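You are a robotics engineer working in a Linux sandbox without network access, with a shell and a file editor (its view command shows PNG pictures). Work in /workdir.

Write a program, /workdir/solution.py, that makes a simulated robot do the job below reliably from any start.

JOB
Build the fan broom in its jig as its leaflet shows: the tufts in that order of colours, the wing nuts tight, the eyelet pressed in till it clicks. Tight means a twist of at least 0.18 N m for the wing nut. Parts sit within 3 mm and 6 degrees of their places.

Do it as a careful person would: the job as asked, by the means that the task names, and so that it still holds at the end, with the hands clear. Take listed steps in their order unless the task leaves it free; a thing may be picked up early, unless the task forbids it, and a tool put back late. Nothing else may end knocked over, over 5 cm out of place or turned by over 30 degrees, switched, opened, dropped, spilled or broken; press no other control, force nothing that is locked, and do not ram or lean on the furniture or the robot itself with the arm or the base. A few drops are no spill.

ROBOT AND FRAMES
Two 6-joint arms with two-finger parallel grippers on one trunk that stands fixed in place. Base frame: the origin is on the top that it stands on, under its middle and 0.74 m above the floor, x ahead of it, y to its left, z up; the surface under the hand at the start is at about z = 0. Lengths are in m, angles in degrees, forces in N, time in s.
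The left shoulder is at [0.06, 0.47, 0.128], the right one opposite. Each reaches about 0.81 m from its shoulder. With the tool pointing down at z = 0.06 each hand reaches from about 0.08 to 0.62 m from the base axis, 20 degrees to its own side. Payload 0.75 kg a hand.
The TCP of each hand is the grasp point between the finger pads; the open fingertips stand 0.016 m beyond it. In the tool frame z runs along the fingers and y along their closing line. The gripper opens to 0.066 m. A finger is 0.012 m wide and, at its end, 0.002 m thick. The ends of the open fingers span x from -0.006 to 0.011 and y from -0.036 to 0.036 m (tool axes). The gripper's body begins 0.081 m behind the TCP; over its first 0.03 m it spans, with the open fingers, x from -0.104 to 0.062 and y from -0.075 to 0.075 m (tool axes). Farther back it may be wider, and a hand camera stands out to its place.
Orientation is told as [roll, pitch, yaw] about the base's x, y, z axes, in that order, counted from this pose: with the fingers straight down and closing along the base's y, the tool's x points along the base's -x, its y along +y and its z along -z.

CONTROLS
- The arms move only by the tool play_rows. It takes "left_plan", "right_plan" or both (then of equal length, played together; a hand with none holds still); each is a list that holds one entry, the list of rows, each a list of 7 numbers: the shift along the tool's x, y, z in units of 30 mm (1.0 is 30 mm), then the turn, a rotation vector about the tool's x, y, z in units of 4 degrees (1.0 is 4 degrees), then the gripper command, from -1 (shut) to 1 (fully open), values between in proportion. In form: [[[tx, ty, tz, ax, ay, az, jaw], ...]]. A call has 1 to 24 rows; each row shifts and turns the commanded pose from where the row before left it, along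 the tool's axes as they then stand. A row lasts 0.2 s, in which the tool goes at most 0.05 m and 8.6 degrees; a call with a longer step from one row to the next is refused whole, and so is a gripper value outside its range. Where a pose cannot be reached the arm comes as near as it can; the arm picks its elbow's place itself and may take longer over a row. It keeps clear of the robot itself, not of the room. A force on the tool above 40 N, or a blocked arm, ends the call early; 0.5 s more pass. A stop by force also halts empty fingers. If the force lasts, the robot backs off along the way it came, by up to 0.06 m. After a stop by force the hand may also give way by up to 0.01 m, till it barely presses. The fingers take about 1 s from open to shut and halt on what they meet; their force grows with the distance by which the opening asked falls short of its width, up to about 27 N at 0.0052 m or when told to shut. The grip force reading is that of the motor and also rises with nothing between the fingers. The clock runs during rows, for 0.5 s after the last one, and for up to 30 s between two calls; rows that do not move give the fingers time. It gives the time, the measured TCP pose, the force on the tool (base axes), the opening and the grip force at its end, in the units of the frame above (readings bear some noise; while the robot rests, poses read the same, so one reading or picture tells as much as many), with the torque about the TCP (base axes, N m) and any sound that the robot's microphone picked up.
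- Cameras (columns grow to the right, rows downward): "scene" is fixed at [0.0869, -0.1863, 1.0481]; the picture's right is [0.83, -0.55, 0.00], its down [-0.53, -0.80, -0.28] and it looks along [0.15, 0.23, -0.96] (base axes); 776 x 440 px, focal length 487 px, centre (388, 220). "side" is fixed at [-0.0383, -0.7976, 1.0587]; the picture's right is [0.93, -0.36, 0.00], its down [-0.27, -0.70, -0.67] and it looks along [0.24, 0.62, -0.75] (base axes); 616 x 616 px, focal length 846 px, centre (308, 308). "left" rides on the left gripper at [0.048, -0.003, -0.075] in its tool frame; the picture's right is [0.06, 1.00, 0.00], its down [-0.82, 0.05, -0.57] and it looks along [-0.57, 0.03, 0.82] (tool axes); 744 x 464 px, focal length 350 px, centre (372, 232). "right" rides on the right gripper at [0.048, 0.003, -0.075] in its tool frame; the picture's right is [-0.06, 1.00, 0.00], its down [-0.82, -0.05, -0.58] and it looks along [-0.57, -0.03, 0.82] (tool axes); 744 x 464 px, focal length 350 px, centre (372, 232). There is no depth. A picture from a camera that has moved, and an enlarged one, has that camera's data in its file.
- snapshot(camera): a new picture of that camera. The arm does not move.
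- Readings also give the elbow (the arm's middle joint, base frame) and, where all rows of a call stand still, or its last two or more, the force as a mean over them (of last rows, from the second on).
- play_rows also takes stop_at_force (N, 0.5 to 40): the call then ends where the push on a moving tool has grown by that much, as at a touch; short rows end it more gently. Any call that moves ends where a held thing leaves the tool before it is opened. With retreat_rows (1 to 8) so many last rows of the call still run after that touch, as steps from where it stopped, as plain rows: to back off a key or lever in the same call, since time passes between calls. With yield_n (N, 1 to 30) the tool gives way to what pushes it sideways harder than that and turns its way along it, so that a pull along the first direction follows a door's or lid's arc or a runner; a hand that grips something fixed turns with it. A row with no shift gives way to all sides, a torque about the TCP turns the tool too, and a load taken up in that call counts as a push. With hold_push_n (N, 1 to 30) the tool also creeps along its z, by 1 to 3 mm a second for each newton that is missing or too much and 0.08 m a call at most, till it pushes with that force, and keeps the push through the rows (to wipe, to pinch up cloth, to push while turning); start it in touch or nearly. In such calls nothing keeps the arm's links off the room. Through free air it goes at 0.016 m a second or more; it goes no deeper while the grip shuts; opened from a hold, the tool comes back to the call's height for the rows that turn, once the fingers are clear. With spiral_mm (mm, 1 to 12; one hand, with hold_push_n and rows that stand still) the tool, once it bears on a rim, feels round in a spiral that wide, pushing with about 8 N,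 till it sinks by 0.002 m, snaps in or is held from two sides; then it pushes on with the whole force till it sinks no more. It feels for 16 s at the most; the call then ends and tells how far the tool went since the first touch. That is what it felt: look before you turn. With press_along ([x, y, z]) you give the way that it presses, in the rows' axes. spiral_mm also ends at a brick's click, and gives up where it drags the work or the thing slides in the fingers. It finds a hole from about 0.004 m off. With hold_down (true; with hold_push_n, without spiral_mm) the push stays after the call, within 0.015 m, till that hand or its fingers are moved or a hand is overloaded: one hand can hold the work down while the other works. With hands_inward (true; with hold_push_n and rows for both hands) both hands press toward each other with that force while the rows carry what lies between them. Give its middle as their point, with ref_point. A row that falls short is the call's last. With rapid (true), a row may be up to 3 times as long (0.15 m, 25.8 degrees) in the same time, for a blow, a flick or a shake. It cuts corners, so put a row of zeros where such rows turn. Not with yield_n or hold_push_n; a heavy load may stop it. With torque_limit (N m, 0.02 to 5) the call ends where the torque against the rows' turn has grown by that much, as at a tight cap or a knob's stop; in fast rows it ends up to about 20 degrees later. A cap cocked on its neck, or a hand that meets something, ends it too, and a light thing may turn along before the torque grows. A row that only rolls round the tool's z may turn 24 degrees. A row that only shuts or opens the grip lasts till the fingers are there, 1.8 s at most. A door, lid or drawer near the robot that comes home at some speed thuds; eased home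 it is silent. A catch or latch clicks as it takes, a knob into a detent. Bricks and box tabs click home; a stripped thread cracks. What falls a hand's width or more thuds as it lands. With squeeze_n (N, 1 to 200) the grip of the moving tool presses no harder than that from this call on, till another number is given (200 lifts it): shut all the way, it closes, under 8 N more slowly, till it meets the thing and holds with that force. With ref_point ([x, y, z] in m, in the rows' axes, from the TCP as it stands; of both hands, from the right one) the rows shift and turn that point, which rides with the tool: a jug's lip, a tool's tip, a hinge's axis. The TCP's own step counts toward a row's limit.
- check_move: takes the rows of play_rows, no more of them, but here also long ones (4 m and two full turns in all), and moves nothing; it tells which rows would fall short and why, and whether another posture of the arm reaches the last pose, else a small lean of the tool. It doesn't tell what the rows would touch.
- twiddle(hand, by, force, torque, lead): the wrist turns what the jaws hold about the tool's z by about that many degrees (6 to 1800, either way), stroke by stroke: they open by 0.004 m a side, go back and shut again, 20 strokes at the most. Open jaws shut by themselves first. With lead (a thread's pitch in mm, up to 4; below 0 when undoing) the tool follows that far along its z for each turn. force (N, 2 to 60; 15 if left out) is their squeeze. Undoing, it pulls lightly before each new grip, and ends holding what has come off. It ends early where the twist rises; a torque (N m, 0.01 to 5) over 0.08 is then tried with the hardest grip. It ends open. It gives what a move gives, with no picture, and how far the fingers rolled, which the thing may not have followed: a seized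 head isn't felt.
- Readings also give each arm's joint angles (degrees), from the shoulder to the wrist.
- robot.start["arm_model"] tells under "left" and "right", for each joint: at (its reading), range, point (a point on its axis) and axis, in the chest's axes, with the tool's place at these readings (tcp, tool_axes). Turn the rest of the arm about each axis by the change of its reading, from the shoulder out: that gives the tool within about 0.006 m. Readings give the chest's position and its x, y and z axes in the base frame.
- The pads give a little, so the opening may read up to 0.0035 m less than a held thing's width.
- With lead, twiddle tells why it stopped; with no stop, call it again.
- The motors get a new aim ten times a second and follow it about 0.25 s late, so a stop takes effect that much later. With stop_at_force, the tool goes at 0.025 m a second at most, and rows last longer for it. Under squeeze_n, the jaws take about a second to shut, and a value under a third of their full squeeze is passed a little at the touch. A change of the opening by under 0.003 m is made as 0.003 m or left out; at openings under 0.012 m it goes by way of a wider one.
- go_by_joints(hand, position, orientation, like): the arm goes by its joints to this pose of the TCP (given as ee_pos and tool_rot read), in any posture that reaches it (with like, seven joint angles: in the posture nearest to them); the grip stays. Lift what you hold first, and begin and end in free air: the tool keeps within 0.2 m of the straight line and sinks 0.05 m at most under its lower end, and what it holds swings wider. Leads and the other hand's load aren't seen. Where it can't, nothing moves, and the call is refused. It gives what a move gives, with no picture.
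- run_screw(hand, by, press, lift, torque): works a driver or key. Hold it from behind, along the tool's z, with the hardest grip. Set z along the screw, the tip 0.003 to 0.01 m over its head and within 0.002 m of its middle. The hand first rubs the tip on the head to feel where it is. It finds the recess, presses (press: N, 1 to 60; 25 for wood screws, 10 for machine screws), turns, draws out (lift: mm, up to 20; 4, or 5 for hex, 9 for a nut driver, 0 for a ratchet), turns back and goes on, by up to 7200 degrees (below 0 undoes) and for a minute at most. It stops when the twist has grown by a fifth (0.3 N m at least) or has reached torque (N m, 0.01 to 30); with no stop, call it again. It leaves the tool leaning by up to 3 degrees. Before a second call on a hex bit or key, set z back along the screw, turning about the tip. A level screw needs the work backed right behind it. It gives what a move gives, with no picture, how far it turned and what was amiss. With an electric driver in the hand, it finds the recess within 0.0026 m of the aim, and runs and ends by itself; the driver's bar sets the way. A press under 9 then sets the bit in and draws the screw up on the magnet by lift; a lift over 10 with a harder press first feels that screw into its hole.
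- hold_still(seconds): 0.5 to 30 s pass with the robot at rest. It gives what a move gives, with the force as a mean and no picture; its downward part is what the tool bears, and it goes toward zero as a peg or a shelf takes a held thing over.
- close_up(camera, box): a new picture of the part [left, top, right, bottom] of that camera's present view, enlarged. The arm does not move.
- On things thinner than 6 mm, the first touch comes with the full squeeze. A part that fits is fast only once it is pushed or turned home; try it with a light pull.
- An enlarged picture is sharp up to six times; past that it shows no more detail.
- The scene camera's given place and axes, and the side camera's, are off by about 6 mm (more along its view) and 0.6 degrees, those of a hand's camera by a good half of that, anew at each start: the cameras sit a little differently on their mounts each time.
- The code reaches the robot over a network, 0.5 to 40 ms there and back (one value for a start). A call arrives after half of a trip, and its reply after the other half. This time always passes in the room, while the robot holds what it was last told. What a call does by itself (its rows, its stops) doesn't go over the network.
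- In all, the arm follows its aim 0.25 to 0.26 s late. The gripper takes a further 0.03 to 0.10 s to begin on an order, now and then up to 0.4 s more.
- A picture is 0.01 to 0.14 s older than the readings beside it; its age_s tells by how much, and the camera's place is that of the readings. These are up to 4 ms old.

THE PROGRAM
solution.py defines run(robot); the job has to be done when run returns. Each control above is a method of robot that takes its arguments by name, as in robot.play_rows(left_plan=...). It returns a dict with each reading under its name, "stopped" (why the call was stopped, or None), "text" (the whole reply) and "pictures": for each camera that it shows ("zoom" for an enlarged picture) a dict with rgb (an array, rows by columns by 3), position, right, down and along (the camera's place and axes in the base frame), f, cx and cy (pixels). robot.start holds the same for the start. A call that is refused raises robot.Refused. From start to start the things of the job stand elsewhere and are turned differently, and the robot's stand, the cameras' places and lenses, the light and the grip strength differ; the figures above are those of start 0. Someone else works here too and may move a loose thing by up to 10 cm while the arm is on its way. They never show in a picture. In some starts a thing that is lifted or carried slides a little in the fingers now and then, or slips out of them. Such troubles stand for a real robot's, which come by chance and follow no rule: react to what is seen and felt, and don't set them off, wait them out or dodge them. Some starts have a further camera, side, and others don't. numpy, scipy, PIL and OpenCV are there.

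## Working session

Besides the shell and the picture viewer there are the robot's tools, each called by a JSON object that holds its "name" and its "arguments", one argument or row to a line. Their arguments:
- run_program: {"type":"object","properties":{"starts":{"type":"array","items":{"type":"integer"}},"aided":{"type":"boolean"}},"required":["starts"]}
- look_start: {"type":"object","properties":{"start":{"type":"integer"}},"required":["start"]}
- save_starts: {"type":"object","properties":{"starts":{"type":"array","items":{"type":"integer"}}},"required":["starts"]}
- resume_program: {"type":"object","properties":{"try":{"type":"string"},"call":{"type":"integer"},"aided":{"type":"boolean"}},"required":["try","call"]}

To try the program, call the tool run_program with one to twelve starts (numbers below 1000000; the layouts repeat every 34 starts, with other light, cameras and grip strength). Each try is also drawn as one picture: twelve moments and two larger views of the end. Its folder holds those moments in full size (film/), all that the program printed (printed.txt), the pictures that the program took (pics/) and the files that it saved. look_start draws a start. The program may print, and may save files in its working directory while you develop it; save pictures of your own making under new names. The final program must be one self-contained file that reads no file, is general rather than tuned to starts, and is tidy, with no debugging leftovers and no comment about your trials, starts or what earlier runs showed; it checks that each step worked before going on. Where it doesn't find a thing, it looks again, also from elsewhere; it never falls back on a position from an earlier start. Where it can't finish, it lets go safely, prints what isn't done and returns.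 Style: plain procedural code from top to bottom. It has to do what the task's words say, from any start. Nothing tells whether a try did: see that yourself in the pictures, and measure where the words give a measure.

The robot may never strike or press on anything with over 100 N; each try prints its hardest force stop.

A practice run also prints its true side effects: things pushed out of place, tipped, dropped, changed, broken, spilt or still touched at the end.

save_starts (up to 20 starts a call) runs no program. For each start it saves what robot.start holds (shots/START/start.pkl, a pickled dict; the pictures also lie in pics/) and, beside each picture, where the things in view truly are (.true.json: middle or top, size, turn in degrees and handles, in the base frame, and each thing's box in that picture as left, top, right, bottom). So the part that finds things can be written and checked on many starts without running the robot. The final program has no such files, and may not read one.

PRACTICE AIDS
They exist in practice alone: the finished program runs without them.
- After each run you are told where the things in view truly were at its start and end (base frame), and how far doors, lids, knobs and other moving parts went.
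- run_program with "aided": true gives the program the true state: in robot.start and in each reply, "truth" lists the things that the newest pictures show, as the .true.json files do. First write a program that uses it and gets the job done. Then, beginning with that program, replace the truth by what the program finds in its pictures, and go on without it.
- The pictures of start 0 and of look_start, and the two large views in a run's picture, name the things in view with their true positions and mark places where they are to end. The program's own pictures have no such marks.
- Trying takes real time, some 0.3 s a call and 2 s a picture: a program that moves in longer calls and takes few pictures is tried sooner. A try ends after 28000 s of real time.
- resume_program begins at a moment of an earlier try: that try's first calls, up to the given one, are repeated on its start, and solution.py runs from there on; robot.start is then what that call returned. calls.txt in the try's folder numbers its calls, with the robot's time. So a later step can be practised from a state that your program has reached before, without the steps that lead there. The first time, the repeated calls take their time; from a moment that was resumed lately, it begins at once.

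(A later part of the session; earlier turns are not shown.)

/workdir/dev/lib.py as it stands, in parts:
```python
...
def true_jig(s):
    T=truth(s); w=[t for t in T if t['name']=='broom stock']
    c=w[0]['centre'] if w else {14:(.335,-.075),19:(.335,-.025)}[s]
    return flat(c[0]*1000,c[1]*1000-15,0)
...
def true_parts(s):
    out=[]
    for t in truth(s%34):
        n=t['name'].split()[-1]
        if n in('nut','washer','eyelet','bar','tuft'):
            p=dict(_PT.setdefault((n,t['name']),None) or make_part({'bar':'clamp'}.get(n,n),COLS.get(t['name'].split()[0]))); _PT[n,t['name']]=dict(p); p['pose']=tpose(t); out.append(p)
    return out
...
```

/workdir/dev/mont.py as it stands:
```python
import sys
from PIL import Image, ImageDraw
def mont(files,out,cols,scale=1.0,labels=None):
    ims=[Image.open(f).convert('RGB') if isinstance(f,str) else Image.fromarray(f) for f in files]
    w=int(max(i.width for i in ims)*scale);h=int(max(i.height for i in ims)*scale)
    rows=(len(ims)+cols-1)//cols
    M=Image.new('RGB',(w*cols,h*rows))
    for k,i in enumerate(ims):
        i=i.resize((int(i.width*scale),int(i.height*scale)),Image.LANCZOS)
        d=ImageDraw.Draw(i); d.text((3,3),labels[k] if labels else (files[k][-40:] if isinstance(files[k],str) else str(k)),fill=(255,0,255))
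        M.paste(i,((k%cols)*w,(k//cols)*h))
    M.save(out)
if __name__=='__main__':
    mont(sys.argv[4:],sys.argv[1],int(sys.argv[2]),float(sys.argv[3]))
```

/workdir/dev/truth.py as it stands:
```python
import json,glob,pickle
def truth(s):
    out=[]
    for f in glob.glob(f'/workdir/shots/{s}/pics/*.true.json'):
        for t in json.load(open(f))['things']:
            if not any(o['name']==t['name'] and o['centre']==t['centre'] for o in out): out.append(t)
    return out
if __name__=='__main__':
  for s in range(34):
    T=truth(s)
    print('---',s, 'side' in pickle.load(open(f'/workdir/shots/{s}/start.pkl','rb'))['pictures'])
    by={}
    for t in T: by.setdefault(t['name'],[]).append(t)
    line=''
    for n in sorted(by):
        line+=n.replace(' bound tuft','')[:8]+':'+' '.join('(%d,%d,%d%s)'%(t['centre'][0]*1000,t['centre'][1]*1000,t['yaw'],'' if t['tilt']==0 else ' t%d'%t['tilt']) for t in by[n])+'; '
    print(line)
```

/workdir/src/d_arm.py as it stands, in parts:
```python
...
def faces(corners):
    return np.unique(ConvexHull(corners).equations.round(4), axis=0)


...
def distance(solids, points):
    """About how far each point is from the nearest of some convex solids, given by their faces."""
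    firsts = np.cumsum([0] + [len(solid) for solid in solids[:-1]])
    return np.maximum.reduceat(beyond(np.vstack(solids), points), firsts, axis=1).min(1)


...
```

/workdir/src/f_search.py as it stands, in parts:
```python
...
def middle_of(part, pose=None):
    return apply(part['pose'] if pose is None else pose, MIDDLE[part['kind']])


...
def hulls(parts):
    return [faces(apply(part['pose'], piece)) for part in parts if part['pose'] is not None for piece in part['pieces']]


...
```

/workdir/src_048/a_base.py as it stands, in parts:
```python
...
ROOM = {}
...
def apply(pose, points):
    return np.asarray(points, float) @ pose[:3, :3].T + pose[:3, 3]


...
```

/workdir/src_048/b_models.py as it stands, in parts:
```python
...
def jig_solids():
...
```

```bash
cd /workdir; cat src/f_search.py
```

```text
# ---------------------------------------------------------------- recognising the parts

SHAPES = {'clamp': clamp_solids, 'washer': washer_solids, 'nut': nut_solids, 'eyelet': eyelet_solids}
MIDDLE = {'tuft': (0, 31, 0), 'clamp': (0, 101, 4.5), 'washer': (0, 0, 1.3), 'nut': (0, 0, 10), 'eyelet': (0, 0, 14)}
METAL = ('washer', 'nut', 'eyelet')
# The ways a part can rest on a level face, each with the span of headings over which it looks different.
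RESTS = {'tuft': [(shift(0, -31, 7), 360)], 'clamp': [(shift(0, -101), 360)], 'washer': [(np.eye(4), 1)],
         'nut': [(np.eye(4), 180), *((shift(0, 10, 7) @ turn('x', 90) @ turn('z', rolled), 360) for rolled in (0, -16, 16)),
                 (shift(z=5.9) @ turn('x', 115) @ shift(z=-10), 360)],
         'eyelet': [(np.eye(4), 1), (shift(0, 14, 11.5) @ turn('x', 90), 360), (shift(z=21) @ turn('x', 180), 1)]}


def make_part(kind, colour=None, seat=None):
    solids = tuft_solids(colour) if kind == 'tuft' else SHAPES[kind]()
    model = make_model(solids, *{'tuft': (2, DULL, .5), 'clamp': (3, DULL)}.get(kind, [1]))
    pieces = {'tuft': [corners for corners, _ in solids], 'clamp': arc(73, 129, 54, 0, 9, 4)}.get(kind, [model['corners']])
    return dict(kind=kind, colour=colour, solids=solids, model=model, pieces=pieces, seat=seat,
                pose=None, last=None, done=False, fast=kind not in ('nut', 'eyelet'), off=0., pushes=0)


def middle_of(part, pose=None):
    return apply(part['pose'] if pose is None else pose, MIDDLE[part['kind']])


def alike(part, pose):
    """The poses in which the part looks the same as in this one."""
    step = {'washer': 15, 'eyelet': 15, 'nut': 180}.get(part['kind'], 360)
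    return [pose @ turn('z', angle) for angle in range(0, 360, step)]


def hulls(parts):
    return [faces(apply(part['pose'], piece)) for part in parts if part['pose'] is not None for piece in part['pieces']]


def seated(kind):
    return [part for part in PARTS if part['done'] and part['kind'] == kind]


def floors(point, radius):
    """The heights of the level faces within this radius of a point, the highest first."""
    stock = [solid for solid in ROOM['fittings'] if solid_top(solid) > HANDLE_TOP - 1] + hulls(seated('tuft'))
    levels = (CLAMP_TOP, hulls(seated('clamp'))), (HANDLE_TOP + 2.5, stock), (12, ROOM['fittings'])
    return [z for z, solids in levels if solids and distance(solids, np.array([(*point[:2], z - 3)]))[0] < radius] + [0]


def floor_of(part, pose):
    """The height of the face that the part lies on in this pose."""
    lowest = apply(pose, part['model']['corners'])[:, 2].min()
    return min(floors(middle_of(part, pose), 7), key=lambda floor: abs(floor - lowest))


def is_by_straw(point):
    """Whether a point is at the straw of a seated tuft, whose tips are easily taken for metal."""
    return any(norm(apply(part['pose'], (0, 145, 0))[:2] - point[:2]) < 55 for part in seated('tuft'))


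def is_open_floor(point, floor):
    """Whether a part at this point can lie on this floor: on the topmost one there, or under the straw."""
    return floor in floors(point, 7)[:1 + is_by_straw(point)]


def solid_top(solid):
    return -solid[solid[:, 2].argmax(), 3]


def without_twins(pic, part):
    """The picture without the seated parts that have this part's colour."""
    colour = part['solids'][0][1]
    return without(pic, [apply(other['pose'], corners) for other in PARTS if other['done']
                         for corners, material in other['solids'] if material == colour], 2)


def on_level(pic, pixels, height):
    """Where the rays through these pixels meet the level plane at this height."""
    rays = np.c_[(pixels - pic['centre']) / pic['f'], np.ones(len(pixels))] @ pic['pose'][:3, :3].T
    return pic['pose'][:3, 3] + rays * (height - pic['pose'][2, 3]) / rays[:, 2:]


def edge_field(rgb, seen, softness):
    """Each cell's edge as a complex number: up to 1 long, at twice the angle of the edge's normal."""
    down, across = np.gradient(np.log(cv2.GaussianBlur(rgb, (0, 0), .6) + 12), axis=(0, 1))
    field = ((across + 1j * down) ** 2).sum(2)
    return field / (np.abs(field) + softness ** 2) * cv2.erode(seen.astype(np.uint8), np.ones((3, 3)))


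def standouts(pic, area, height):
    """Small grey things with edges in many directions, the plainest first."""
    rgb, seen, places = top_view(pic, area, height, 2)
    field = edge_field(rgb, seen, .08) * likeness(cv2.GaussianBlur(rgb, (0, 0), 1), STEEL, .12)
    size, real, imaginary = (cv2.GaussianBlur(np.float32(a), (0, 0), 4) for a in (np.abs(field), field.real, field.imag))
    score = size - np.hypot(real, imaginary)
    peaks = (score == cv2.dilate(score, np.ones((13, 13)))) & (score > .08)
    return places[peaks][np.argsort(-score[peaks])]


def match_outline(pic, model, poses, middle, radius, extent, cell):
    """For each pose, the best match of the model's outline with the picture, shifted by up to the radius, as (score, pose)."""
    steps, half, whole = round(radius / cell), round(extent / cell), dict(pic, free=np.ones_like(pic['free']))
    area = np.repeat(middle[:2], 2) + np.tile((-steps - half, steps + half + .5), 2) * cell
    field, size = edge_field(*top_view(pic, area, middle[2], cell)[:2], .04), 2 * steps + 1
    for pose in poses:
        shown, normals, _ = outline(model, whole, pose)
        if len(shown) > 10:
            pixels = project(pic, model['points'][shown], pose)[0]
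            at, ahead = ((on_level(pic, p, middle[2]) - middle) @ (1, 1j, 0) / cell for p in (pixels, pixels + normals[:, ::-1] * (1, -1)))
            columns, rows = (np.clip(a.round(), -half, half).astype(int) + half for a in (at.real, at.imag))
            weights = -np.exp(-2j * np.angle(ahead - at)) / len(shown)
            score = sum((field[v:v + size, u:u + size] * w).real for u, v, w in zip(columns, rows, weights))
            v, u = np.unravel_index(score.argmax(), score.shape)
            yield score[v, u], shift((u - steps) * cell, (v - steps) * cell) @ pose


def spot_metal(pic, part, point, radius, levels=()):
    """The best match of a metal part near this point in each of its rests, on its floor or at these levels, as (score, pose)."""
    for floor, (rest, span) in itertools.product(levels or floors(point, radius + 12), RESTS[part['kind']]):
        middle = on_level(pic, project(pic, point[None])[0], floor + 8)[0]
        poses = (flat(*middle[:2], yaw, floor) @ rest for yaw in range(0, span, 10))
        matches = match_outline(pic, part['model'], poses, middle, radius, 28, .5 if pic['camera'] in HANDS else 1)
        yield max((match for match in matches if levels or is_open_floor(middle_of(part, match[1]), floor)),
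                  key=lambda match: match[0], default=(0., None))


def spot_coloured(pic, part, area, floor=0):
    """Matches of a tuft's binding or of the clamp by their colour, as (score, pose), the best first."""
    colour, rest, cell = part['solids'][0][1], RESTS[part['kind']][0][0], 2.5
    coloured = [corners for corners, material in part['solids'] if material == colour]
    radius = norm(apply(rest, np.vstack(coloured))[:, :2], axis=1).max() + 14
    rgb, seen, places = top_view(pic, np.add(area, np.array([-1, 1, -1, 1]) * radius), floor + 8, cell)

    def stencil(yaw):
        inner = paint(coloured, turn('z', yaw) @ rest, radius, cell)
        around = cv2.dilate(inner, np.ones((9, 9))) - cv2.dilate(inner, np.ones((3, 3)))
        inner = cv2.erode(inner, np.ones((2, 2)))
        return [inner / inner.sum() - around / around.sum()]

    score, yaws = best_matches([np.where(seen, likeness(rgb, colour, .17), .35)], stencil, range(0, 360, 5))
    score *= ((places[..., :2] >= area[::2]) & (places[..., :2] <= area[1::2])).all(2)
    while score.max() > .35:
        peak = np.unravel_index(score.argmax(), score.shape)
        yield score[peak], facing([pic], part, flat(*places[peak][:2], yaws[peak], floor) @ rest)
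        score[norm(places - places[peak], axis=2) < radius] = 0


def straw_at(pic, pose):
    """How much the picture looks like straw, in colour and grain, where a tuft in this pose has its straw."""
    x, y = np.meshgrid(np.arange(-12, 12.1, .75), np.arange(64, 110, 1.5))
    pixels = project(pic, np.stack([x, y, np.full(x.shape, 3.)], -1), pose)[0]
    seen = cv2.erode(in_view(pic, pixels).astype(np.uint8), np.ones((3, 3))) > 0
    if (seen & (np.abs(x) < 4)).sum() < 30:
        return .6
    rgb = sample(pic['rgb'], np.clip(pixels, -9, 9999))
    along, across = np.minimum(np.abs(np.gradient(np.log(rgb.mean(2) + 12))), .15)
    return 20 * (across - along)[seen].mean() + likeness(rgb, STRAW, .08)[seen & (np.abs(x) < 4)].mean()


def fit_part(pic, part, guess, doubt, tilt=1., height=2.5):
    """A part's pose fitted to the picture, and the share of its outline that fits."""
    middle = middle_of(part, guess)
    reaches = np.array((2, 1.2, .6, .3, 0)) * doubt * pic['f'] / project(pic, middle)[1]
    doubts = doubt, doubt, height, tilt, tilt, 2 * doubt
    pose, share, count = fit_model(part['model'], pic, guess, doubts, reaches, shift(*middle))[:3]
    return pose, share * (count > 20)


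def guesses_near(pic, part, middle, floor, radius):
    """Poses, if any, in which a part on this floor would look as the picture does about this point."""
    if part['kind'] in METAL:
        return [pose for score, pose in spot_metal(pic, part, middle, radius, [floor]) if score > .25]
    area = np.repeat(middle[:2], 2) + np.tile((-radius, radius), 2)
    return [pose for _, pose in itertools.islice(spot_coloured(without_twins(pic, part), part, area, floor), 1)]


def facing(pics, part, pose, margin=0.):
    """The pose, or the same binding with the straw at its other end if the pictures show that by such a margin."""
    flipped = pose @ flat(0, 62, 180)
    return flipped if part['kind'] == 'tuft' and sum(straw_at(pic, flipped) - straw_at(pic, pose) for pic in pics) > margin else pose


def fit_coloured(pic, part, guess, **doubts):
    """The pose of a tuft or the clamp that lies about where it is guessed, or None."""
    middle, rest = middle_of(part, guess), RESTS[part['kind']][0][0]
    floor = middle[2] - middle_of(part, rest)[2]
    guesses = [shift(*middle_of(part, spot)) @ turn('z', wrap(heading(spot) - heading(guess), 180 if part['kind'] == 'tuft' else 360))
               @ shift(*-middle) @ guess for spot in guesses_near(pic, part, middle, floor, 20)]
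    pose, share = max((fit_part(pic, part, pose, 4, **doubts) for pose in guesses + [guess]), key=lambda fit: fit[1])
    return facing([pic], part, pose, .3 * (floor > 8)) if share > .5 else None


def fit_both(pics, part, pose):
    """A part's pose in any attitude, fitted to pictures from different sides, and the share of its outline that fits."""
    points = part['model']['points'][::7]
    for doubt in (5, 3, 1.5):
        fits = [fit_part(pic, part, pose, doubt, 2 * doubt, doubt) for pic in pics]

        def misfit(vector):
            return np.ravel([(project(pic, points, pose @ twist(vector))[0] - project(pic, points, fit)[0]) * share / pic['f']
                             for pic, (fit, share) in zip(pics, fits)])

        pose = pose @ twist(least_squares(misfit, np.zeros(6), max_nfev=6).x)
    return pose, np.mean([fit_part(pic, part, pose, .7, .5, .5)[1] for pic in pics])


def fit_fallen(pics, part):
    """The pose of a part that may lie on something, at any height and lean, near where it was taken to lie; or None."""
    middle, radius = middle_of(part), 20 if part['kind'] in METAL else 60
    guesses = [pose for pic in pics for floor in (0, 12, 23, 34, 45) for pose in guesses_near(pic, part, middle, floor, radius)]
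    pose, share = max((fit_both(pics, part, guess) for guess in [part['pose']] + guesses), key=lambda fit: fit[1])
    if part['kind'] == 'tuft':
        pose = facing(pics, part, pose @ turn('y', np.degrees(np.arctan2(pose[2, 0], pose[2, 2]))))
    return pose if share > .45 else None


def levelled(part, pose):
    """The pose with the height and lean of the rest that it is near, if it is near one."""
    floor = floor_of(part, pose)
    for (rest, _), same in itertools.product(RESTS[part['kind']], alike(part, pose)):
        place = same @ inv(rest)
        if place[2, 2] > .991 and -8 < place[2, 3] - floor < 6:
            return flat(*(middle_of(part, pose)[:2]), heading(place), floor) @ rest
    return pose


def is_dark(pic, part, pose):
    """Whether the part is much darker than what lies around it, as the eyelet is."""
    corners, middle = apply(pose, part['model']['corners']), middle_of(part, pose)
    inner, outer = (sample(pic['rgb'], project(pic, points[None])[0]).mean(2)
                    for points in (middle + (corners - middle) * .8, np.c_[circle(32, middle[:2], 32), np.zeros(32)]))
    return np.median(inner) < .5 * np.median(outer)


def recognise(pic, point, radius, parts):
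    """Which of these metal parts is near this point, as (score, kind, pose); a score under 1 means none."""
    best = (0., None, None)
    for kind, part in {part['kind']: part for part in parts}.items():
        matches = list(spot_metal(pic, part, point, radius))
        top = max(score for score, _ in matches)
        for score, pose in matches:
            if score > max(.3, top - .15) and is_dark(pic, part, pose) == (kind == 'eyelet'):
                pose, share = fit_part(pic, part, pose, 2)
                best = max(best, (top + share - .15 * (kind == 'washer'), kind, pose), key=lambda match: match[0])
    return best


# ---------------------------------------------------------------- searching the table

def table_cells():
    """Points of the table top where a part can lie."""
    x, y = np.meshgrid(np.arange(-90, ROOM['jig'][0, 3] + 380, 20.), ROOM['jig'][1, 3] + np.arange(-535, 710, 20.))
    cells = np.c_[x.ravel(), y.ravel(), np.full(x.size, 9.)]
    reached = np.min([norm(cells[:, :2] - shoulder(hand)[:2], axis=1) for hand in HANDS], 0) < 740
    return cells[reached & (distance(ROOM['tall'], cells) > 0)]


def in_sight(lens, points, solids):
    """Which points the camera sees well, from above and past these solids."""
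    pixels, depth = project(lens, points)
    rays = lens['pose'][:3, 3] - points
    good = in_view(lens, pixels) & (depth > 20) & (norm(rays[:, :2], axis=1) < 1.2 * rays[:, 2])
    for share in (0, .05, .12, .25, .5):
        good[good] = distance(solids, points[good] + rays[good] * share) > 0
    return good


def scan(camera, cells):
    """Take a picture and enter the missing parts that it shows among these cells."""
    pic = take(camera)
    screens = ROOM['tall'] + [faces(arm_hull(hand)) for hand in HANDS if hand != camera]
    shown = in_sight(pic, cells, screens)
    if not shown.any():
        return
    area = np.c_[cells[shown, :2].min(0) - 15, cells[shown, :2].max(0) + 15].ravel()

    def is_new(point):
        known = hulls(part for part in PARTS if not part['done'])
        return (norm(cells[:, :2] - point[:2], axis=1).min() < 25 and in_sight(pic, point[None], screens)[0]
                and (not known or distance(known, point[None])[0] > 2))

    def is_mistaken(point, kind):
        return sum(norm(point[:2] - place[:2]) < 12 for what, place in ROOM['mistakes'] if what == kind) > (camera in HANDS)

    def enter(score, kind, pose):
        for part in missing(kind)[:1]:
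            middle = middle_of(part, pose)
            if score > 1.05 + .25 * is_by_straw(middle) and is_new(middle) and (score > 1.5 or not is_mistaken(middle, kind)):
                part['pose'] = levelled(part, pose)

    for part in sorted(missing('clamp', 'tuft'), key=lambda part: part['kind']):
        spots = ((pose, middle_of(part, pose)) for score, pose in spot_coloured(without_twins(pic, part), part, area) if score > .5)
        part['pose'] = next((pose for pose, middle in spots if is_new(middle) and not is_mistaken(middle, part['kind'])), None)
    closes, doubtful = [], []
    for point in list(filter(is_new, standouts(pic, area, 9)))[:40]:
        if missing(*METAL) and is_new(point):
            around = point + prism(circle(32, corners=4), 0, 0)
            if not any(is_framed(close, project(close, around)[0]).all() for close in closes):
                closes.append(without_twins(take_close(camera, around, 8), missing(*METAL)[0]))
            close = max(closes, key=lambda close: is_framed(close, project(close, around)[0]).sum())
            doubtful.append(recognise(close, point, 14, missing(*METAL)))
            if doubtful[-1][0] > 1.4:
                enter(*doubtful.pop())
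    for match in sorted(doubtful, key=lambda match: -match[0]):
        enter(*match)


def missing(*kinds):
    return [part for part in PARTS if part['pose'] is None and part['kind'] in kinds]


def sweep(cells, height):
    """Bring a hand's camera over these cells, view by view; gives that hand each time."""
    views = []
    for hand in HANDS:
        lens = dict(CAMERA[hand], pose=ARM[hand]['mount'], free=CAMERA[hand]['free'].copy())
        hide_fingers(lens, np.eye(4), FULL_OPEN)
        lens['free'] = cv2.erode(lens['free'], np.ones((61, 61)), borderValue=0)
        for angle, radius, turned, pitch in itertools.product(range(-60, 125, 15), (220, 320, 420, 500), (0, 90, -90), (0, 22)):
            pose = flat(*shoulder(hand)[:2], angle * SIGN[hand], height) @ shift(radius) @ pointing(turned, pitch)
            if is_free(hand, pose, 25):
                views.append((hand, pose, in_sight(dict(lens, pose=pose @ ARM[hand]['mount']), cells, ROOM['tall'])))
    left, chosen = np.ones(len(cells), bool), []
    while views:
        hand, pose, seen = max(views, key=lambda view: (view[2] & left).sum())
        if (seen & left).sum() < 4:
            break
        left &= ~seen
        chosen.append((hand, pose))
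    for hand in sorted(HANDS, key=lambda hand: (hand == 'left') != bool(missing('tuft'))):
        for pose in [pose for who, pose in chosen if who == hand]:
            ARM[hand]['jaw'] = FULL_OPEN
            take_turn(hand)
            travel(hand, pose)
            yield hand


def cameras(near):
    """Ever new views of the table as (camera, cells): around a point first, then from the fixed cameras, then all over."""
    cells = table_cells()
    if near is not None:
        around = cells[norm(cells[:, :2] - near[:2], axis=1) < 135]
        yield from ((hand, around) for hand in sweep(around, 170))
    cells = cells[distance(ROOM['low'][1:], cells) > 0]
    for hand in HANDS:
        park(hand)
    yield from ((camera, cells) for camera in ROOM['fixed'])
    yield from ((hand, cells) for hand in sweep(cells, 260))


def search(parts, near=None):
    """Look till these parts are found."""
    for camera, cells in cameras(near):
        scan(camera, cells)
        if all(part['pose'] is not None for part in parts):
            return True
    ROOM['mistakes'] = []
    return False
```

```bash
cd /workdir; cat dev/plan.py; echo ------; cat dev/lib.py | head -120; echo -----; cat dev/py; ls exp
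```

```text
exec(open('/workdir/dev/lib.py').read())
JM=make_model(jig_solids(),3)
ORDER=((0,BLUE),(-1,YELLOW),(1,YELLOW),(-2,RED),(2,RED),(-3,GREEN),(3,GREEN))
LF=pickle.load(open('/workdir/dev/leaflets.pkl','rb'))
def offline(s):
    ROOM.update(jig=true_jig(s),leaflet=LF[s] if LF[s] is not None else shift(170,95),views=[],model=JM); lay_out_room()
    for hand in HANDS: ARM[hand].update(offsets=np.zeros(6),jaw=66.,width=66.,load=np.zeros((0,4)),part=None)
    T=sorted(true_parts(s),key=lambda p:p['pose'][0,3]); PARTS[:]=[]
    steps=[('tuft',c,turn('z',-12*slot)@shift(0,95,27),.5) for slot,c in ORDER]+[('clamp',None,shift(z=FAN_TOP),1.5)]+[('washer',None,shift(*st,CLAMP_TOP),5.5) for st in STUDS]+[('nut',None,shift(*st,51),0) for st in STUDS]+[('eyelet',None,shift(*EYE_HOLE,19.5),0)]
    for k,c,seat,rel in steps:
        i=[i for i,p in enumerate(T) if (p['kind'],p['colour'])==(k,c)][0]; p=T.pop(i); p.update(seat=seat,rel=rel); PARTS.append(p)
def sim(part,aside=False):
    out=''; kind=part['kind']
    for k in range(1 if aside else 4):
        t=time.time()
        try: hand,hold,st,goal,final=plan(part,[ROOM['jig']@shift(z=part['rel'])@part['seat']@turn('z',a) for a in range(0,360,15 if kind in METAL else 360)],aside) or [][0]
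        except (Trouble,IndexError) as e: return out+'FAIL(%s)%s%s'%(str(e)[:7],kind,where(part))
        c=ROOM['plan cost']; out+='%s%s%.0f'%('' if k else kind[0]+':',hand[0].upper() if final else hand[0],c)+('(%d,%d)'%(lean(st@hold['pose']),lean(goal@hold['pose'])) if c>22 else '')+('[%.0fs]'%(time.time()-t) if time.time()-t>15 else '')+('w' if hold['width']==10.5 else '*' if hold['cost']>2.9 else '')
        if final: break
        part['pose']=flat(*goal[:2,3],heading(goal)) if kind=='nut' and lean(goal)<25 else goal
    if not aside: part['pose']=ROOM['jig']@part['seat']; part['done']=True
    return out if aside or c>7 or k>(kind=='nut') or hold['cost']>2.9 or (kind=='nut' and '(' in out) else '.'
def where(p): return middle_of(p)[:2].round().astype(int).tolist()
if __name__=='__main__':
  for s in map(int,sys.argv[1:]):
    offline(s); o=[sim(p,True) for p in PARTS if is_in_the_way(p)]+['|']+[sim(p) for p in PARTS]
    print(s,' '.join(o),flush=True)
------
import glob,sys,pickle,time,os
sys.path.insert(0,'/workdir/dev')
for _f in sorted(glob.glob('/workdir/src/[a-y]_*.py')): exec(compile(open(_f).read(),_f,'exec'))
from mont import mont
from truth import truth
np.set_printoptions(precision=2,suppress=True,linewidth=200)
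def start(s): return pickle.load(open(f'/workdir/shots/{s}/start.pkl','rb'))
def u8(a): return np.clip(a,0,255).astype(np.uint8)
def overlay(pic,model,pose,s=2,im=None,col=(0,255,0),edges=None):
    if im is None: im=cv2.resize(u8(pic['rgb']),None,fx=s,fy=s,interpolation=cv2.INTER_CUBIC)
    P=model['points'][(edges or outline)(model,pic,pose)[0]]
    for u,v in project(pic,P,pose)[0]: cv2.circle(im,(int(u*s*16)-8,int(v*s*16)-8),16,col,-1,cv2.LINE_AA,4)
    return im
def true_jig(s):
    T=truth(s); w=[t for t in T if t['name']=='broom stock']
    c=w[0]['centre'] if w else {14:(.335,-.075),19:(.335,-.025)}[s]
    return flat(c[0]*1000,c[1]*1000-15,0)
def rundir(n): return glob.glob(f'/workdir/runs/{n:03d}_*')[0] if isinstance(n,int) else '/workdir/runs/%03d_start%d'%n
def loadlog(n):
    L=pickle.load(open(rundir(n)+'/log.pkl','rb'))
    for l in L: l['raw']['rgb']=cv2.imdecode(l['raw']['rgb'],1)
    return L
def loadstate(n):
    a,r,c,p=pickle.load(open(rundir(n)+'/state.pkl','rb')); ARM.update(a); ROOM.update(r); CAMERA.update(c); PARTS[:]=p
    for q in PARTS: q.update({k:v for k,v in make_part(q['kind'],q['colour']).items() if k in('solids','model','pieces')})
    ROOM['model']=make_model(jig_solids(),3)
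def repic(l):
    if l['arm']: ARM[l['camera']].update(l['arm'])
    CAMERA.setdefault(l['camera'],dict(pose=l['pose']))['gains']=l['gains']
    pic=prepare(l['camera'],l['raw']); pic['pose']=l['pose']
    return pic
COLS=dict(red=RED,yellow=YELLOW,green=GREEN,blue=BLUE)
def tpose(t):
    n=t['name'].split()[-1]; x,y,z=np.array(t['centre'])*1000; a=t['yaw']
    if n=='nut': return flat(x,y,a,7)@turn('x',90)@shift(z=-10) if t['tilt']>45 else flat(x,y,a,z-10)
    if n=='washer': return flat(x,y,0,12)
    if n=='eyelet': return flat(x,y,0,0)
    if n=='bar': return flat(x,y,a+90)@shift(0,-86)
    return flat(x,y,a+90,7)@shift(0,-83.5)
def true_parts(s):
    out=[]
    for t in truth(s%34):
        n=t['name'].split()[-1]
        if n in('nut','washer','eyelet','bar','tuft'):
            p=dict(_PT.setdefault((n,t['name']),None) or make_part({'bar':'clamp'}.get(n,n),COLS.get(t['name'].split()[0]))); _PT[n,t['name']]=dict(p); p['pose']=tpose(t); out.append(p)
    return out
_PT={}
def say(*a): print(*a)
def scatter(series,w=300,h=240,title='',lim=None):
    im=np.full((h,w,3),255,np.uint8); X=np.concatenate([s[0] for s in series]); Y=np.concatenate([s[1] for s in series])
    x0,x1,y0,y1=lim or (X.min(),X.max()+1e-9,Y.min(),Y.max()+1e-9)
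    f=lambda x,y:(int(8+(x-x0)/(x1-x0)*(w-16)),int(h-8-(y-y0)/(y1-y0)*(h-16)))
    cv2.line(im,f(x0,0),f(x1,0),(200,200,200)); cv2.line(im,f(0,y0),f(0,y1),(200,200,200))
    for (xs,ys),c in zip(series,[(220,0,0),(0,150,0),(0,0,220),(0,0,0),(200,120,0),(150,0,150)]*5):
        for x,y in zip(xs,ys): cv2.circle(im,f(x,y),2,c,-1)
    cv2.putText(im,title+' x%.2f..%.2f y%.2f..%.2f'%(x0,x1,y0,y1),(2,10),0,.35,(0,0,0)); cv2.rectangle(im,(0,0),(w-1,h-1),(0,0,0))
    return im
_MOM={}
def at_moment(run,l):
    if run not in _MOM: _MOM[run]=list(pickle.load(open(rundir(run)+'/moments.pkl','rb')).values())
    a,r,p,n,idx,cams=min(_MOM[run],key=lambda m:abs(m[3]-l['call']+.6))
    ROOM.update(r); PARTS[:]=[dict(q) for q in p]; ARM.update({h:dict(v) for h,v in a.items()})
    for h in HANDS: ARM[h]['part']=PARTS[idx[h][0]] if idx[h] else None
is_allowed=lambda *a: True
ROOM.setdefault('misses',[])
-----
#!/bin/bash
# run a snippet with lib loaded
cd /workdir/dev; (echo "import sys; sys.path.insert(0,'/workdir/dev')"; echo "exec(open('/workdir/dev/lib.py').read())"; cat) > /tmp/snip$$.py; OMP_NUM_THREADS=1 python3 /tmp/snip$$.py "$@"
c1.py
c2.py
c3.py
cal.py
common.py
data.py
drop.py
e1.py
e2.py
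ident.py
m1.py
n1.py
n2.py
n3.py
n4.py
n5.py
r1.py
r2.py
s1.py
t1.py
z1.py
```

```bash
cd /workdir; cat src/e_calib.py
```

```text
# ---------------------------------------------------------------- cameras and calibration

JIG_MIDDLE = shift(0, 83, 33)
SHEET = shift(z=5) @ turn('y', 30)
SHEET_CORNERS = np.array([(0, -210, 0), (0, 210, 0), (0, 210, 297), (0, -210, 297)], float)


def hide(pic, pose, corners, margin=0):
    """Leave out the part of the picture that this convex body covers."""
    pixels, depth = project(pic, corners, pose)
    if depth.min() > 3:
        hull = cv2.convexHull(np.clip(pixels, -3e4, 3e4).astype(np.int32))
        cv2.fillConvexPoly(pic['free'], hull, 0)
        cv2.polylines(pic['free'], [hull], True, 0, 2 * margin + 1)


def without(pic, bodies, margin):
    """The picture without what these convex bodies, and so many mm around them, cover."""
    pic = dict(pic, free=pic['free'].copy())
    for corners in bodies:
        hide(pic, np.eye(4), corners, round(margin * pic['f'] / norm(corners.mean(0) - pic['pose'][:3, 3])))
    return pic


def hide_fingers(pic, pose, width):
    for side in (1, -1):
        for corners in (np.vstack([FINGER_TIP, FINGER_NECK, FINGER_ROOT[4:] * (.7, .7, 1)]), FINGER_ROOT,
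                        block(-25, 22, 5, 75, -80, -55)):
            hide(pic, pose, (corners + (0, width / 2, 0)) * (1, side, 1), 4)


def prepare(camera, raw):
    """A picture with the best known pose of its camera."""
    pic = dict(lens_of(camera, raw), rgb=np.asarray(raw['rgb'], np.float32) * CAMERA[camera]['gains'], pose=eye(camera))
    if camera in HANDS:
        pic['tool'] = tool(camera)
        hide_fingers(pic, pic['tool'], ARM[camera]['width'])
    return pic


def eye(camera):
    """The camera's present pose."""
    return tool(camera) @ ARM[camera]['mount'] if camera in HANDS else CAMERA[camera]['pose']


def take(camera, box=None):
    """A new picture. An arm at rest may still creep, so its readings are renewed first."""
    if camera in HANDS:
        call('hold_still', seconds=.5)
    reply = call('snapshot', camera=camera) if box is None else call('close_up', camera=camera, box=box)
    return prepare(camera, next(iter(reply['pictures'].values())))


def take_close(camera, points, margin):
    """An enlarged picture of these points and the margin around them."""
    lens = dict(CAMERA[camera], pose=eye(camera))
    pixels, depth = project(lens, points)
    size = np.array(lens['free'].shape[::-1], float)
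    share = np.clip(((np.ptp(pixels, axis=0) + 2 * margin * lens['f'] / max(depth.min(), 20)) / size).max(), .25, 1)
    corner = np.clip((pixels.min(0) + pixels.max(0) - size * share) / 2, 0, size * (1 - share))
    return take(camera, np.r_[corner, corner + size * share].round().astype(int).tolist() if share < .9 else None)


def line_edges(model, pic, pose):
    """Like outline, for a model that is only a list of lines, with the same step of colour across each."""
    pixels = project(pic, model['points'], pose)[0]
    along = project(pic, model['points'] + .1 * model['tangents'], pose)[0] - pixels
    keep = np.flatnonzero(in_view(pic, pixels))
    normals = along[:, ::-1] * (1, -1) / (norm(along, axis=1)[:, None] + 1e-9)
    return keep, normals[keep], np.tile(model['step'], (len(keep), 1))


def line_model(lines, count, step):
    shares = np.linspace(.1, .9, count)[:, None]
    return dict(points=np.vstack([a + (b - a) * shares for a, b in lines]), step=step, rough=0.,
                tangents=np.vstack([np.tile((b - a) / norm(b - a), (count, 1)) for a, b in lines]))


def find_mount(hand):
    """Where the camera sits, from the outline of the open fingers."""
    lines = []
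    for side in (1, -1):
        tip, neck = ((corners + (0, ARM[hand]['width'] / 2, 0)) * (1, side, 1) for corners in (FINGER_TIP, FINGER_NECK))
        lines += [line[::side] for line in ((neck[2], tip[2]), (tip[1], tip[0]), (tip[0], neck[0]))]
    pic = take(hand)
    pic['free'][:] = 1
    pose, share = fit_model(line_model(lines, 16, (0, 0, -.6)), pic, pic['tool'], (4, 4, 5, .4, .4, .4),
                            (40, 25, 12, 6, 3), edges=line_edges)[:2]
    if share > .75:
        ARM[hand]['mount'] = inv(pose) @ pic['pose']
    return share > .75


def calibrate():
    """Fit the joints' offsets and the jig's place to all views of the jig."""
    def misfit(x):
        ROOM['jig'], ARM['left']['offsets'], ARM['right']['offsets'] = flat(*x[:3]), x[3:9], x[9:]
        rows = [(x - ROOM['first fit']) / (15, 15, 2, *[2, .7, .7, 2, 2, 2] * 2)]
        for hand, q, seen, spread in ROOM['views']:
            camera = forward(hand, q + ARM[hand]['offsets']) @ ARM[hand]['mount']
            rows.append(untwist(inv(ROOM['jig'] @ JIG_MIDDLE) @ camera @ seen @ JIG_MIDDLE) / spread)
        return np.concatenate(rows)

    ROOM['fit'] = least_squares(misfit, ROOM['fit'], loss='soft_l1', f_scale=2., max_nfev=12).x
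    misfit(ROOM['fit'])
    lay_out_room()


def bearing(hand, point):
    return np.degrees(np.arctan2(point[1] - shoulder(hand)[1], point[0] - shoulder(hand)[0]))


def is_free(hand, pose, room=15):
    q = joints_for(hand, pose)
    return q is not None and clearance(hand, q, ROOM['tall'] + ROOM['low'], bulk(hand)) > room


def view_pose(hand, point, range_, yaws, pitches):
    """The first free pose of the tool from which its camera has the point ahead of the fingers, at that range."""
    ray = np.array([0, -.23, 1])
    ahead, outward = apply(ARM[hand]['mount'], ray / norm(ray) * range_), flat(*point[:2], bearing(hand, point), point[2])
    poses = (outward @ turn('y', -leaning) @ pointing(yaw, pitch) @ shift(*-ahead)
             for leaning in (0, 10, 20, 30) for pitch in pitches for yaw in yaws)
    return next((pose for pose in poses if is_free(hand, pose)), None)


def look_from(hand, point, range_, turned, pitches=(0, 15, 30)):
    """Bring the hand's camera to see a point, with the hand turned by about so much; tells whether it can."""
    pose = view_pose(hand, point, range_, turned * np.array([1, .8, 1.3, .5, 1.6]), pitches)
    if pose is not None:
        take_turn(hand)
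        ARM[hand]['jaw'] = FULL_OPEN
        travel(hand, pose)
    return pose is not None


def views_of(point, range_, turns, count):
    """Bring a camera to see a point from so many sides, one after the other; gives its hand each time."""
    hands = sorted(HANDS, key=lambda hand: norm(point[:2] - shoulder(hand)[:2]) + 200 * is_parked(hand))
    return itertools.islice((hand for hand in hands for turned in turns if look_from(hand, point, range_, turned)), count)


def find_jig(pic):
    """The jig's pose in a picture of the whole table, or None."""
    guess, score = spot_jig(pic, (0, 800, -500, 500), range(-180, 180, 6))
    pic['free'] &= cv2.erode((pic['rgb'].max(2) > 60).astype(np.uint8), np.ones((3, 3)))
    reaches = (25, 18, 12, 7, 4, 3) if pic['camera'] in HANDS else (8, 5, 3, 2)
    doubt = (15, 15, 15, 4, 4, 5) if pic['camera'] in HANDS else (15, 15, 10, 1, 1, 5)
    pose, share, count = fit_model(ROOM['model'], pic, guess, doubt, reaches)[:3]
    return pose if score > .15 and share > .5 and count > 100 else None


def find_leaflet(pics):
    """Where the leaflet stands beside the jig: its white sheet is brighter than all around it."""
    rim = line_model(list(zip(SHEET_CORNERS, np.roll(SHEET_CORNERS, -1, 0))), 20, (0, 0, .25))
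    inward = np.cross((1, 0, 0), rim['tangents']) * 5
    poses = np.array([flat(x, y, yaw) for x in range(150, 240, 4) for y in range(-80, 280, 6) for yaw in range(-8, 9, 2)])
    score = np.zeros(len(poses))
    for pic in pics:
        light, sides = np.log(cv2.blur(pic['rgb'].min(2), (3, 3)) + 12), []
        for points in (rim['points'] + inward, rim['points'] - inward):
            moved = np.einsum('nij,kj->nki', poses, np.c_[apply(SHEET, points), np.ones(len(points))])[..., :3]
            pixels, depth = project(pic, moved, ROOM['jig'])
            sides.append(np.where(in_view(pic, pixels) & (depth > 20), sample(light, np.clip(pixels, -9, 9999)), np.nan))
        score += np.nansum(np.clip(sides[0] - sides[1], -.1, .25) * (sides[0] > np.median(light) - .3), 1)
    return poses[score.argmax()] if score.max() > 4 else None


def look_at_jig(hand, range_, turned, pitches):
    if not look_from(hand, apply(ROOM['jig'], [0, 70, 30]), range_, turned, pitches):
        return
    pic = take(hand)
    if any(view[0] == hand for view in ROOM['views']):
        seen, share, _, spread = fit_model(ROOM['model'], pic, ROOM['jig'], (15, 15, 15, 4, 4, 4), (25, 14, 7, 4, 3))[:4]
    else:
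        seen, share, spread = find_jig(dict(pic, free=pic['free'].copy())), 1., np.zeros(6)
    if seen is not None and share > .6:
        ROOM['views'].append((hand, ARM[hand]['q'], inv(pic['pose']) @ seen, np.hypot(3 * spread, [.5] * 3 + [.12] * 3)))
        calibrate()


def set_up(robot):
    """Find the jig and the leaflet, and learn how far the arms and their cameras are off."""
    ROOM.update(robot=robot, views=[], heard='', mistakes=[], misses=[], play=np.zeros(6), model=make_model(jig_solids(), 3), jig=flat(360, -90, 0), leaflet=shift(150, 95))
    lay_out_room()
    for hand in HANDS:
        pose = read_pose(robot.start, hand)
        mount = inv(pose) @ given_pose(robot.start['pictures'][hand])
        ARM[hand].update({'q': inverse(hand, pose), 'sent': pose, 'offsets': np.zeros(6), 'mount': mount,
                          'joints': robot.start[hand + '_joint angles'], 'jaw': FULL_OPEN, 'width': FULL_OPEN,
                          'load': np.zeros((0, 4)), 'part': None})
    for camera, raw in robot.start['pictures'].items():
        CAMERA[camera] = dict(lens_of(camera, raw), gains=white_balance(raw), pose=given_pose(raw))
    for hand in HANDS:
        resync(hand)
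        park(hand)
        for angle in (0, 40, -40, 80):
            if angle:
                slide(hand, tool(hand) @ turn('z', angle))
            if find_mount(hand):
                break
        else:
            raise Trouble(f'the {hand} fingers were not recognised')
    ROOM['fixed'] = [camera for camera in robot.start['pictures'] if camera not in HANDS]
    pics = {camera: take(camera) for camera in ROOM['fixed']}
    seen = {camera: find_jig(pic) for camera, pic in pics.items()}
    seen = {camera: pose for camera, pose in seen.items() if pose is not None}
    for pose in list(seen.values())[:1]:
        ROOM['jig'] = flat(*pose[:2, 3], heading(pose))
    ROOM['fit'] = ROOM['first fit'] = np.r_[ROOM['jig'][:2, 3], heading(ROOM['jig']), np.zeros(12)]
    pics = [dict(pics[camera], pose=ROOM['jig'] @ inv(pose) @ pics[camera]['pose']) for camera, pose in seen.items()]
    leaflet = find_leaflet(pics)
    ROOM['leaflet'] = ROOM['leaflet'] if leaflet is None else leaflet
    lay_out_room()
    for hand in HANDS:
        for view in ((300, 0, (5, -5, -15)), (200, 80, (0, 15, 30)), (200, -80, (0, 15, 30)), (190, 0, (15, 0, -10))):
            look_at_jig(hand, *view)
        if sum(view[0] == hand for view in ROOM['views']) < 2:
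            raise Trouble(f'the {hand} camera did not find the jig')
        park(hand)
    for camera, pose in seen.items():
        CAMERA[camera]['pose'] = ROOM['jig'] @ inv(pose) @ CAMERA[camera]['pose']
```

```bash
cd /workdir; cat > /tmp/hem.py <<'EOF'
S=[1,6,8,9,10,11,14,19,21,26,28,29,32]
ims=[]
for s in range(34):
    J=true_jig(s); P=true_parts(s)
    ROOM['jig']=J
    fit=[faces(apply(J,c)) for c,_ in jig_solids()]
    for p in P:
        if p['kind']!='nut': continue
        pts=apply(p['pose'],p['model']['corners'])
        others=fit+hulls([q for q in P if q is not p and q['kind'] in('washer','nut','eyelet')])
        d=distance(others,pts).min()
        d2=distance(hulls([q for q in P if q['kind'] in ('tuft','clamp')]),pts).min()
        if d<25:
            m=middle_of(p); sc=3; R=50
            im=np.full((2*R*sc,2*R*sc,3),255,np.uint8)
            f=lambda X:np.c_[(-(X[:,1]-m[1])+R)*sc,(-(X[:,0]-m[0])+R)*sc].astype(np.int32)
            for c,_ in sorted(jig_solids(),key=lambda t:t[0][:,2].max()):
                X=apply(J,c); z=X[:,2].max(); cv2.fillConvexPoly(im,cv2.convexHull(f(X)),(int(230-z*4),int(230-z*4),230))
            for q in P:
                for c,_ in q['solids']:
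                    cv2.fillConvexPoly(im,cv2.convexHull(f(apply(q['pose'],c))),(200,0,0) if q is p else (0,150,0))
            cv2.putText(im,'%d d%.0f t%.0f (%d,%d)'%(s,d,d2,m[0],m[1]),(2,14),0,.5,(0,0,0)); cv2.rectangle(im,(0,0),(2*R*sc-1,2*R*sc-1),(0,0,0))
            ims.append(im); print(s,'d%.1f'%d,m.round())
while len(ims)%6: ims.append(ims[0]*0)
cv2.imwrite('/workdir/viz/hem.png',np.vstack([np.hstack(ims[i:i+6]) for i in range(0,len(ims),6)]))
EOF
dev/py < /tmp/hem.py | wc -l
```

```text
26
```

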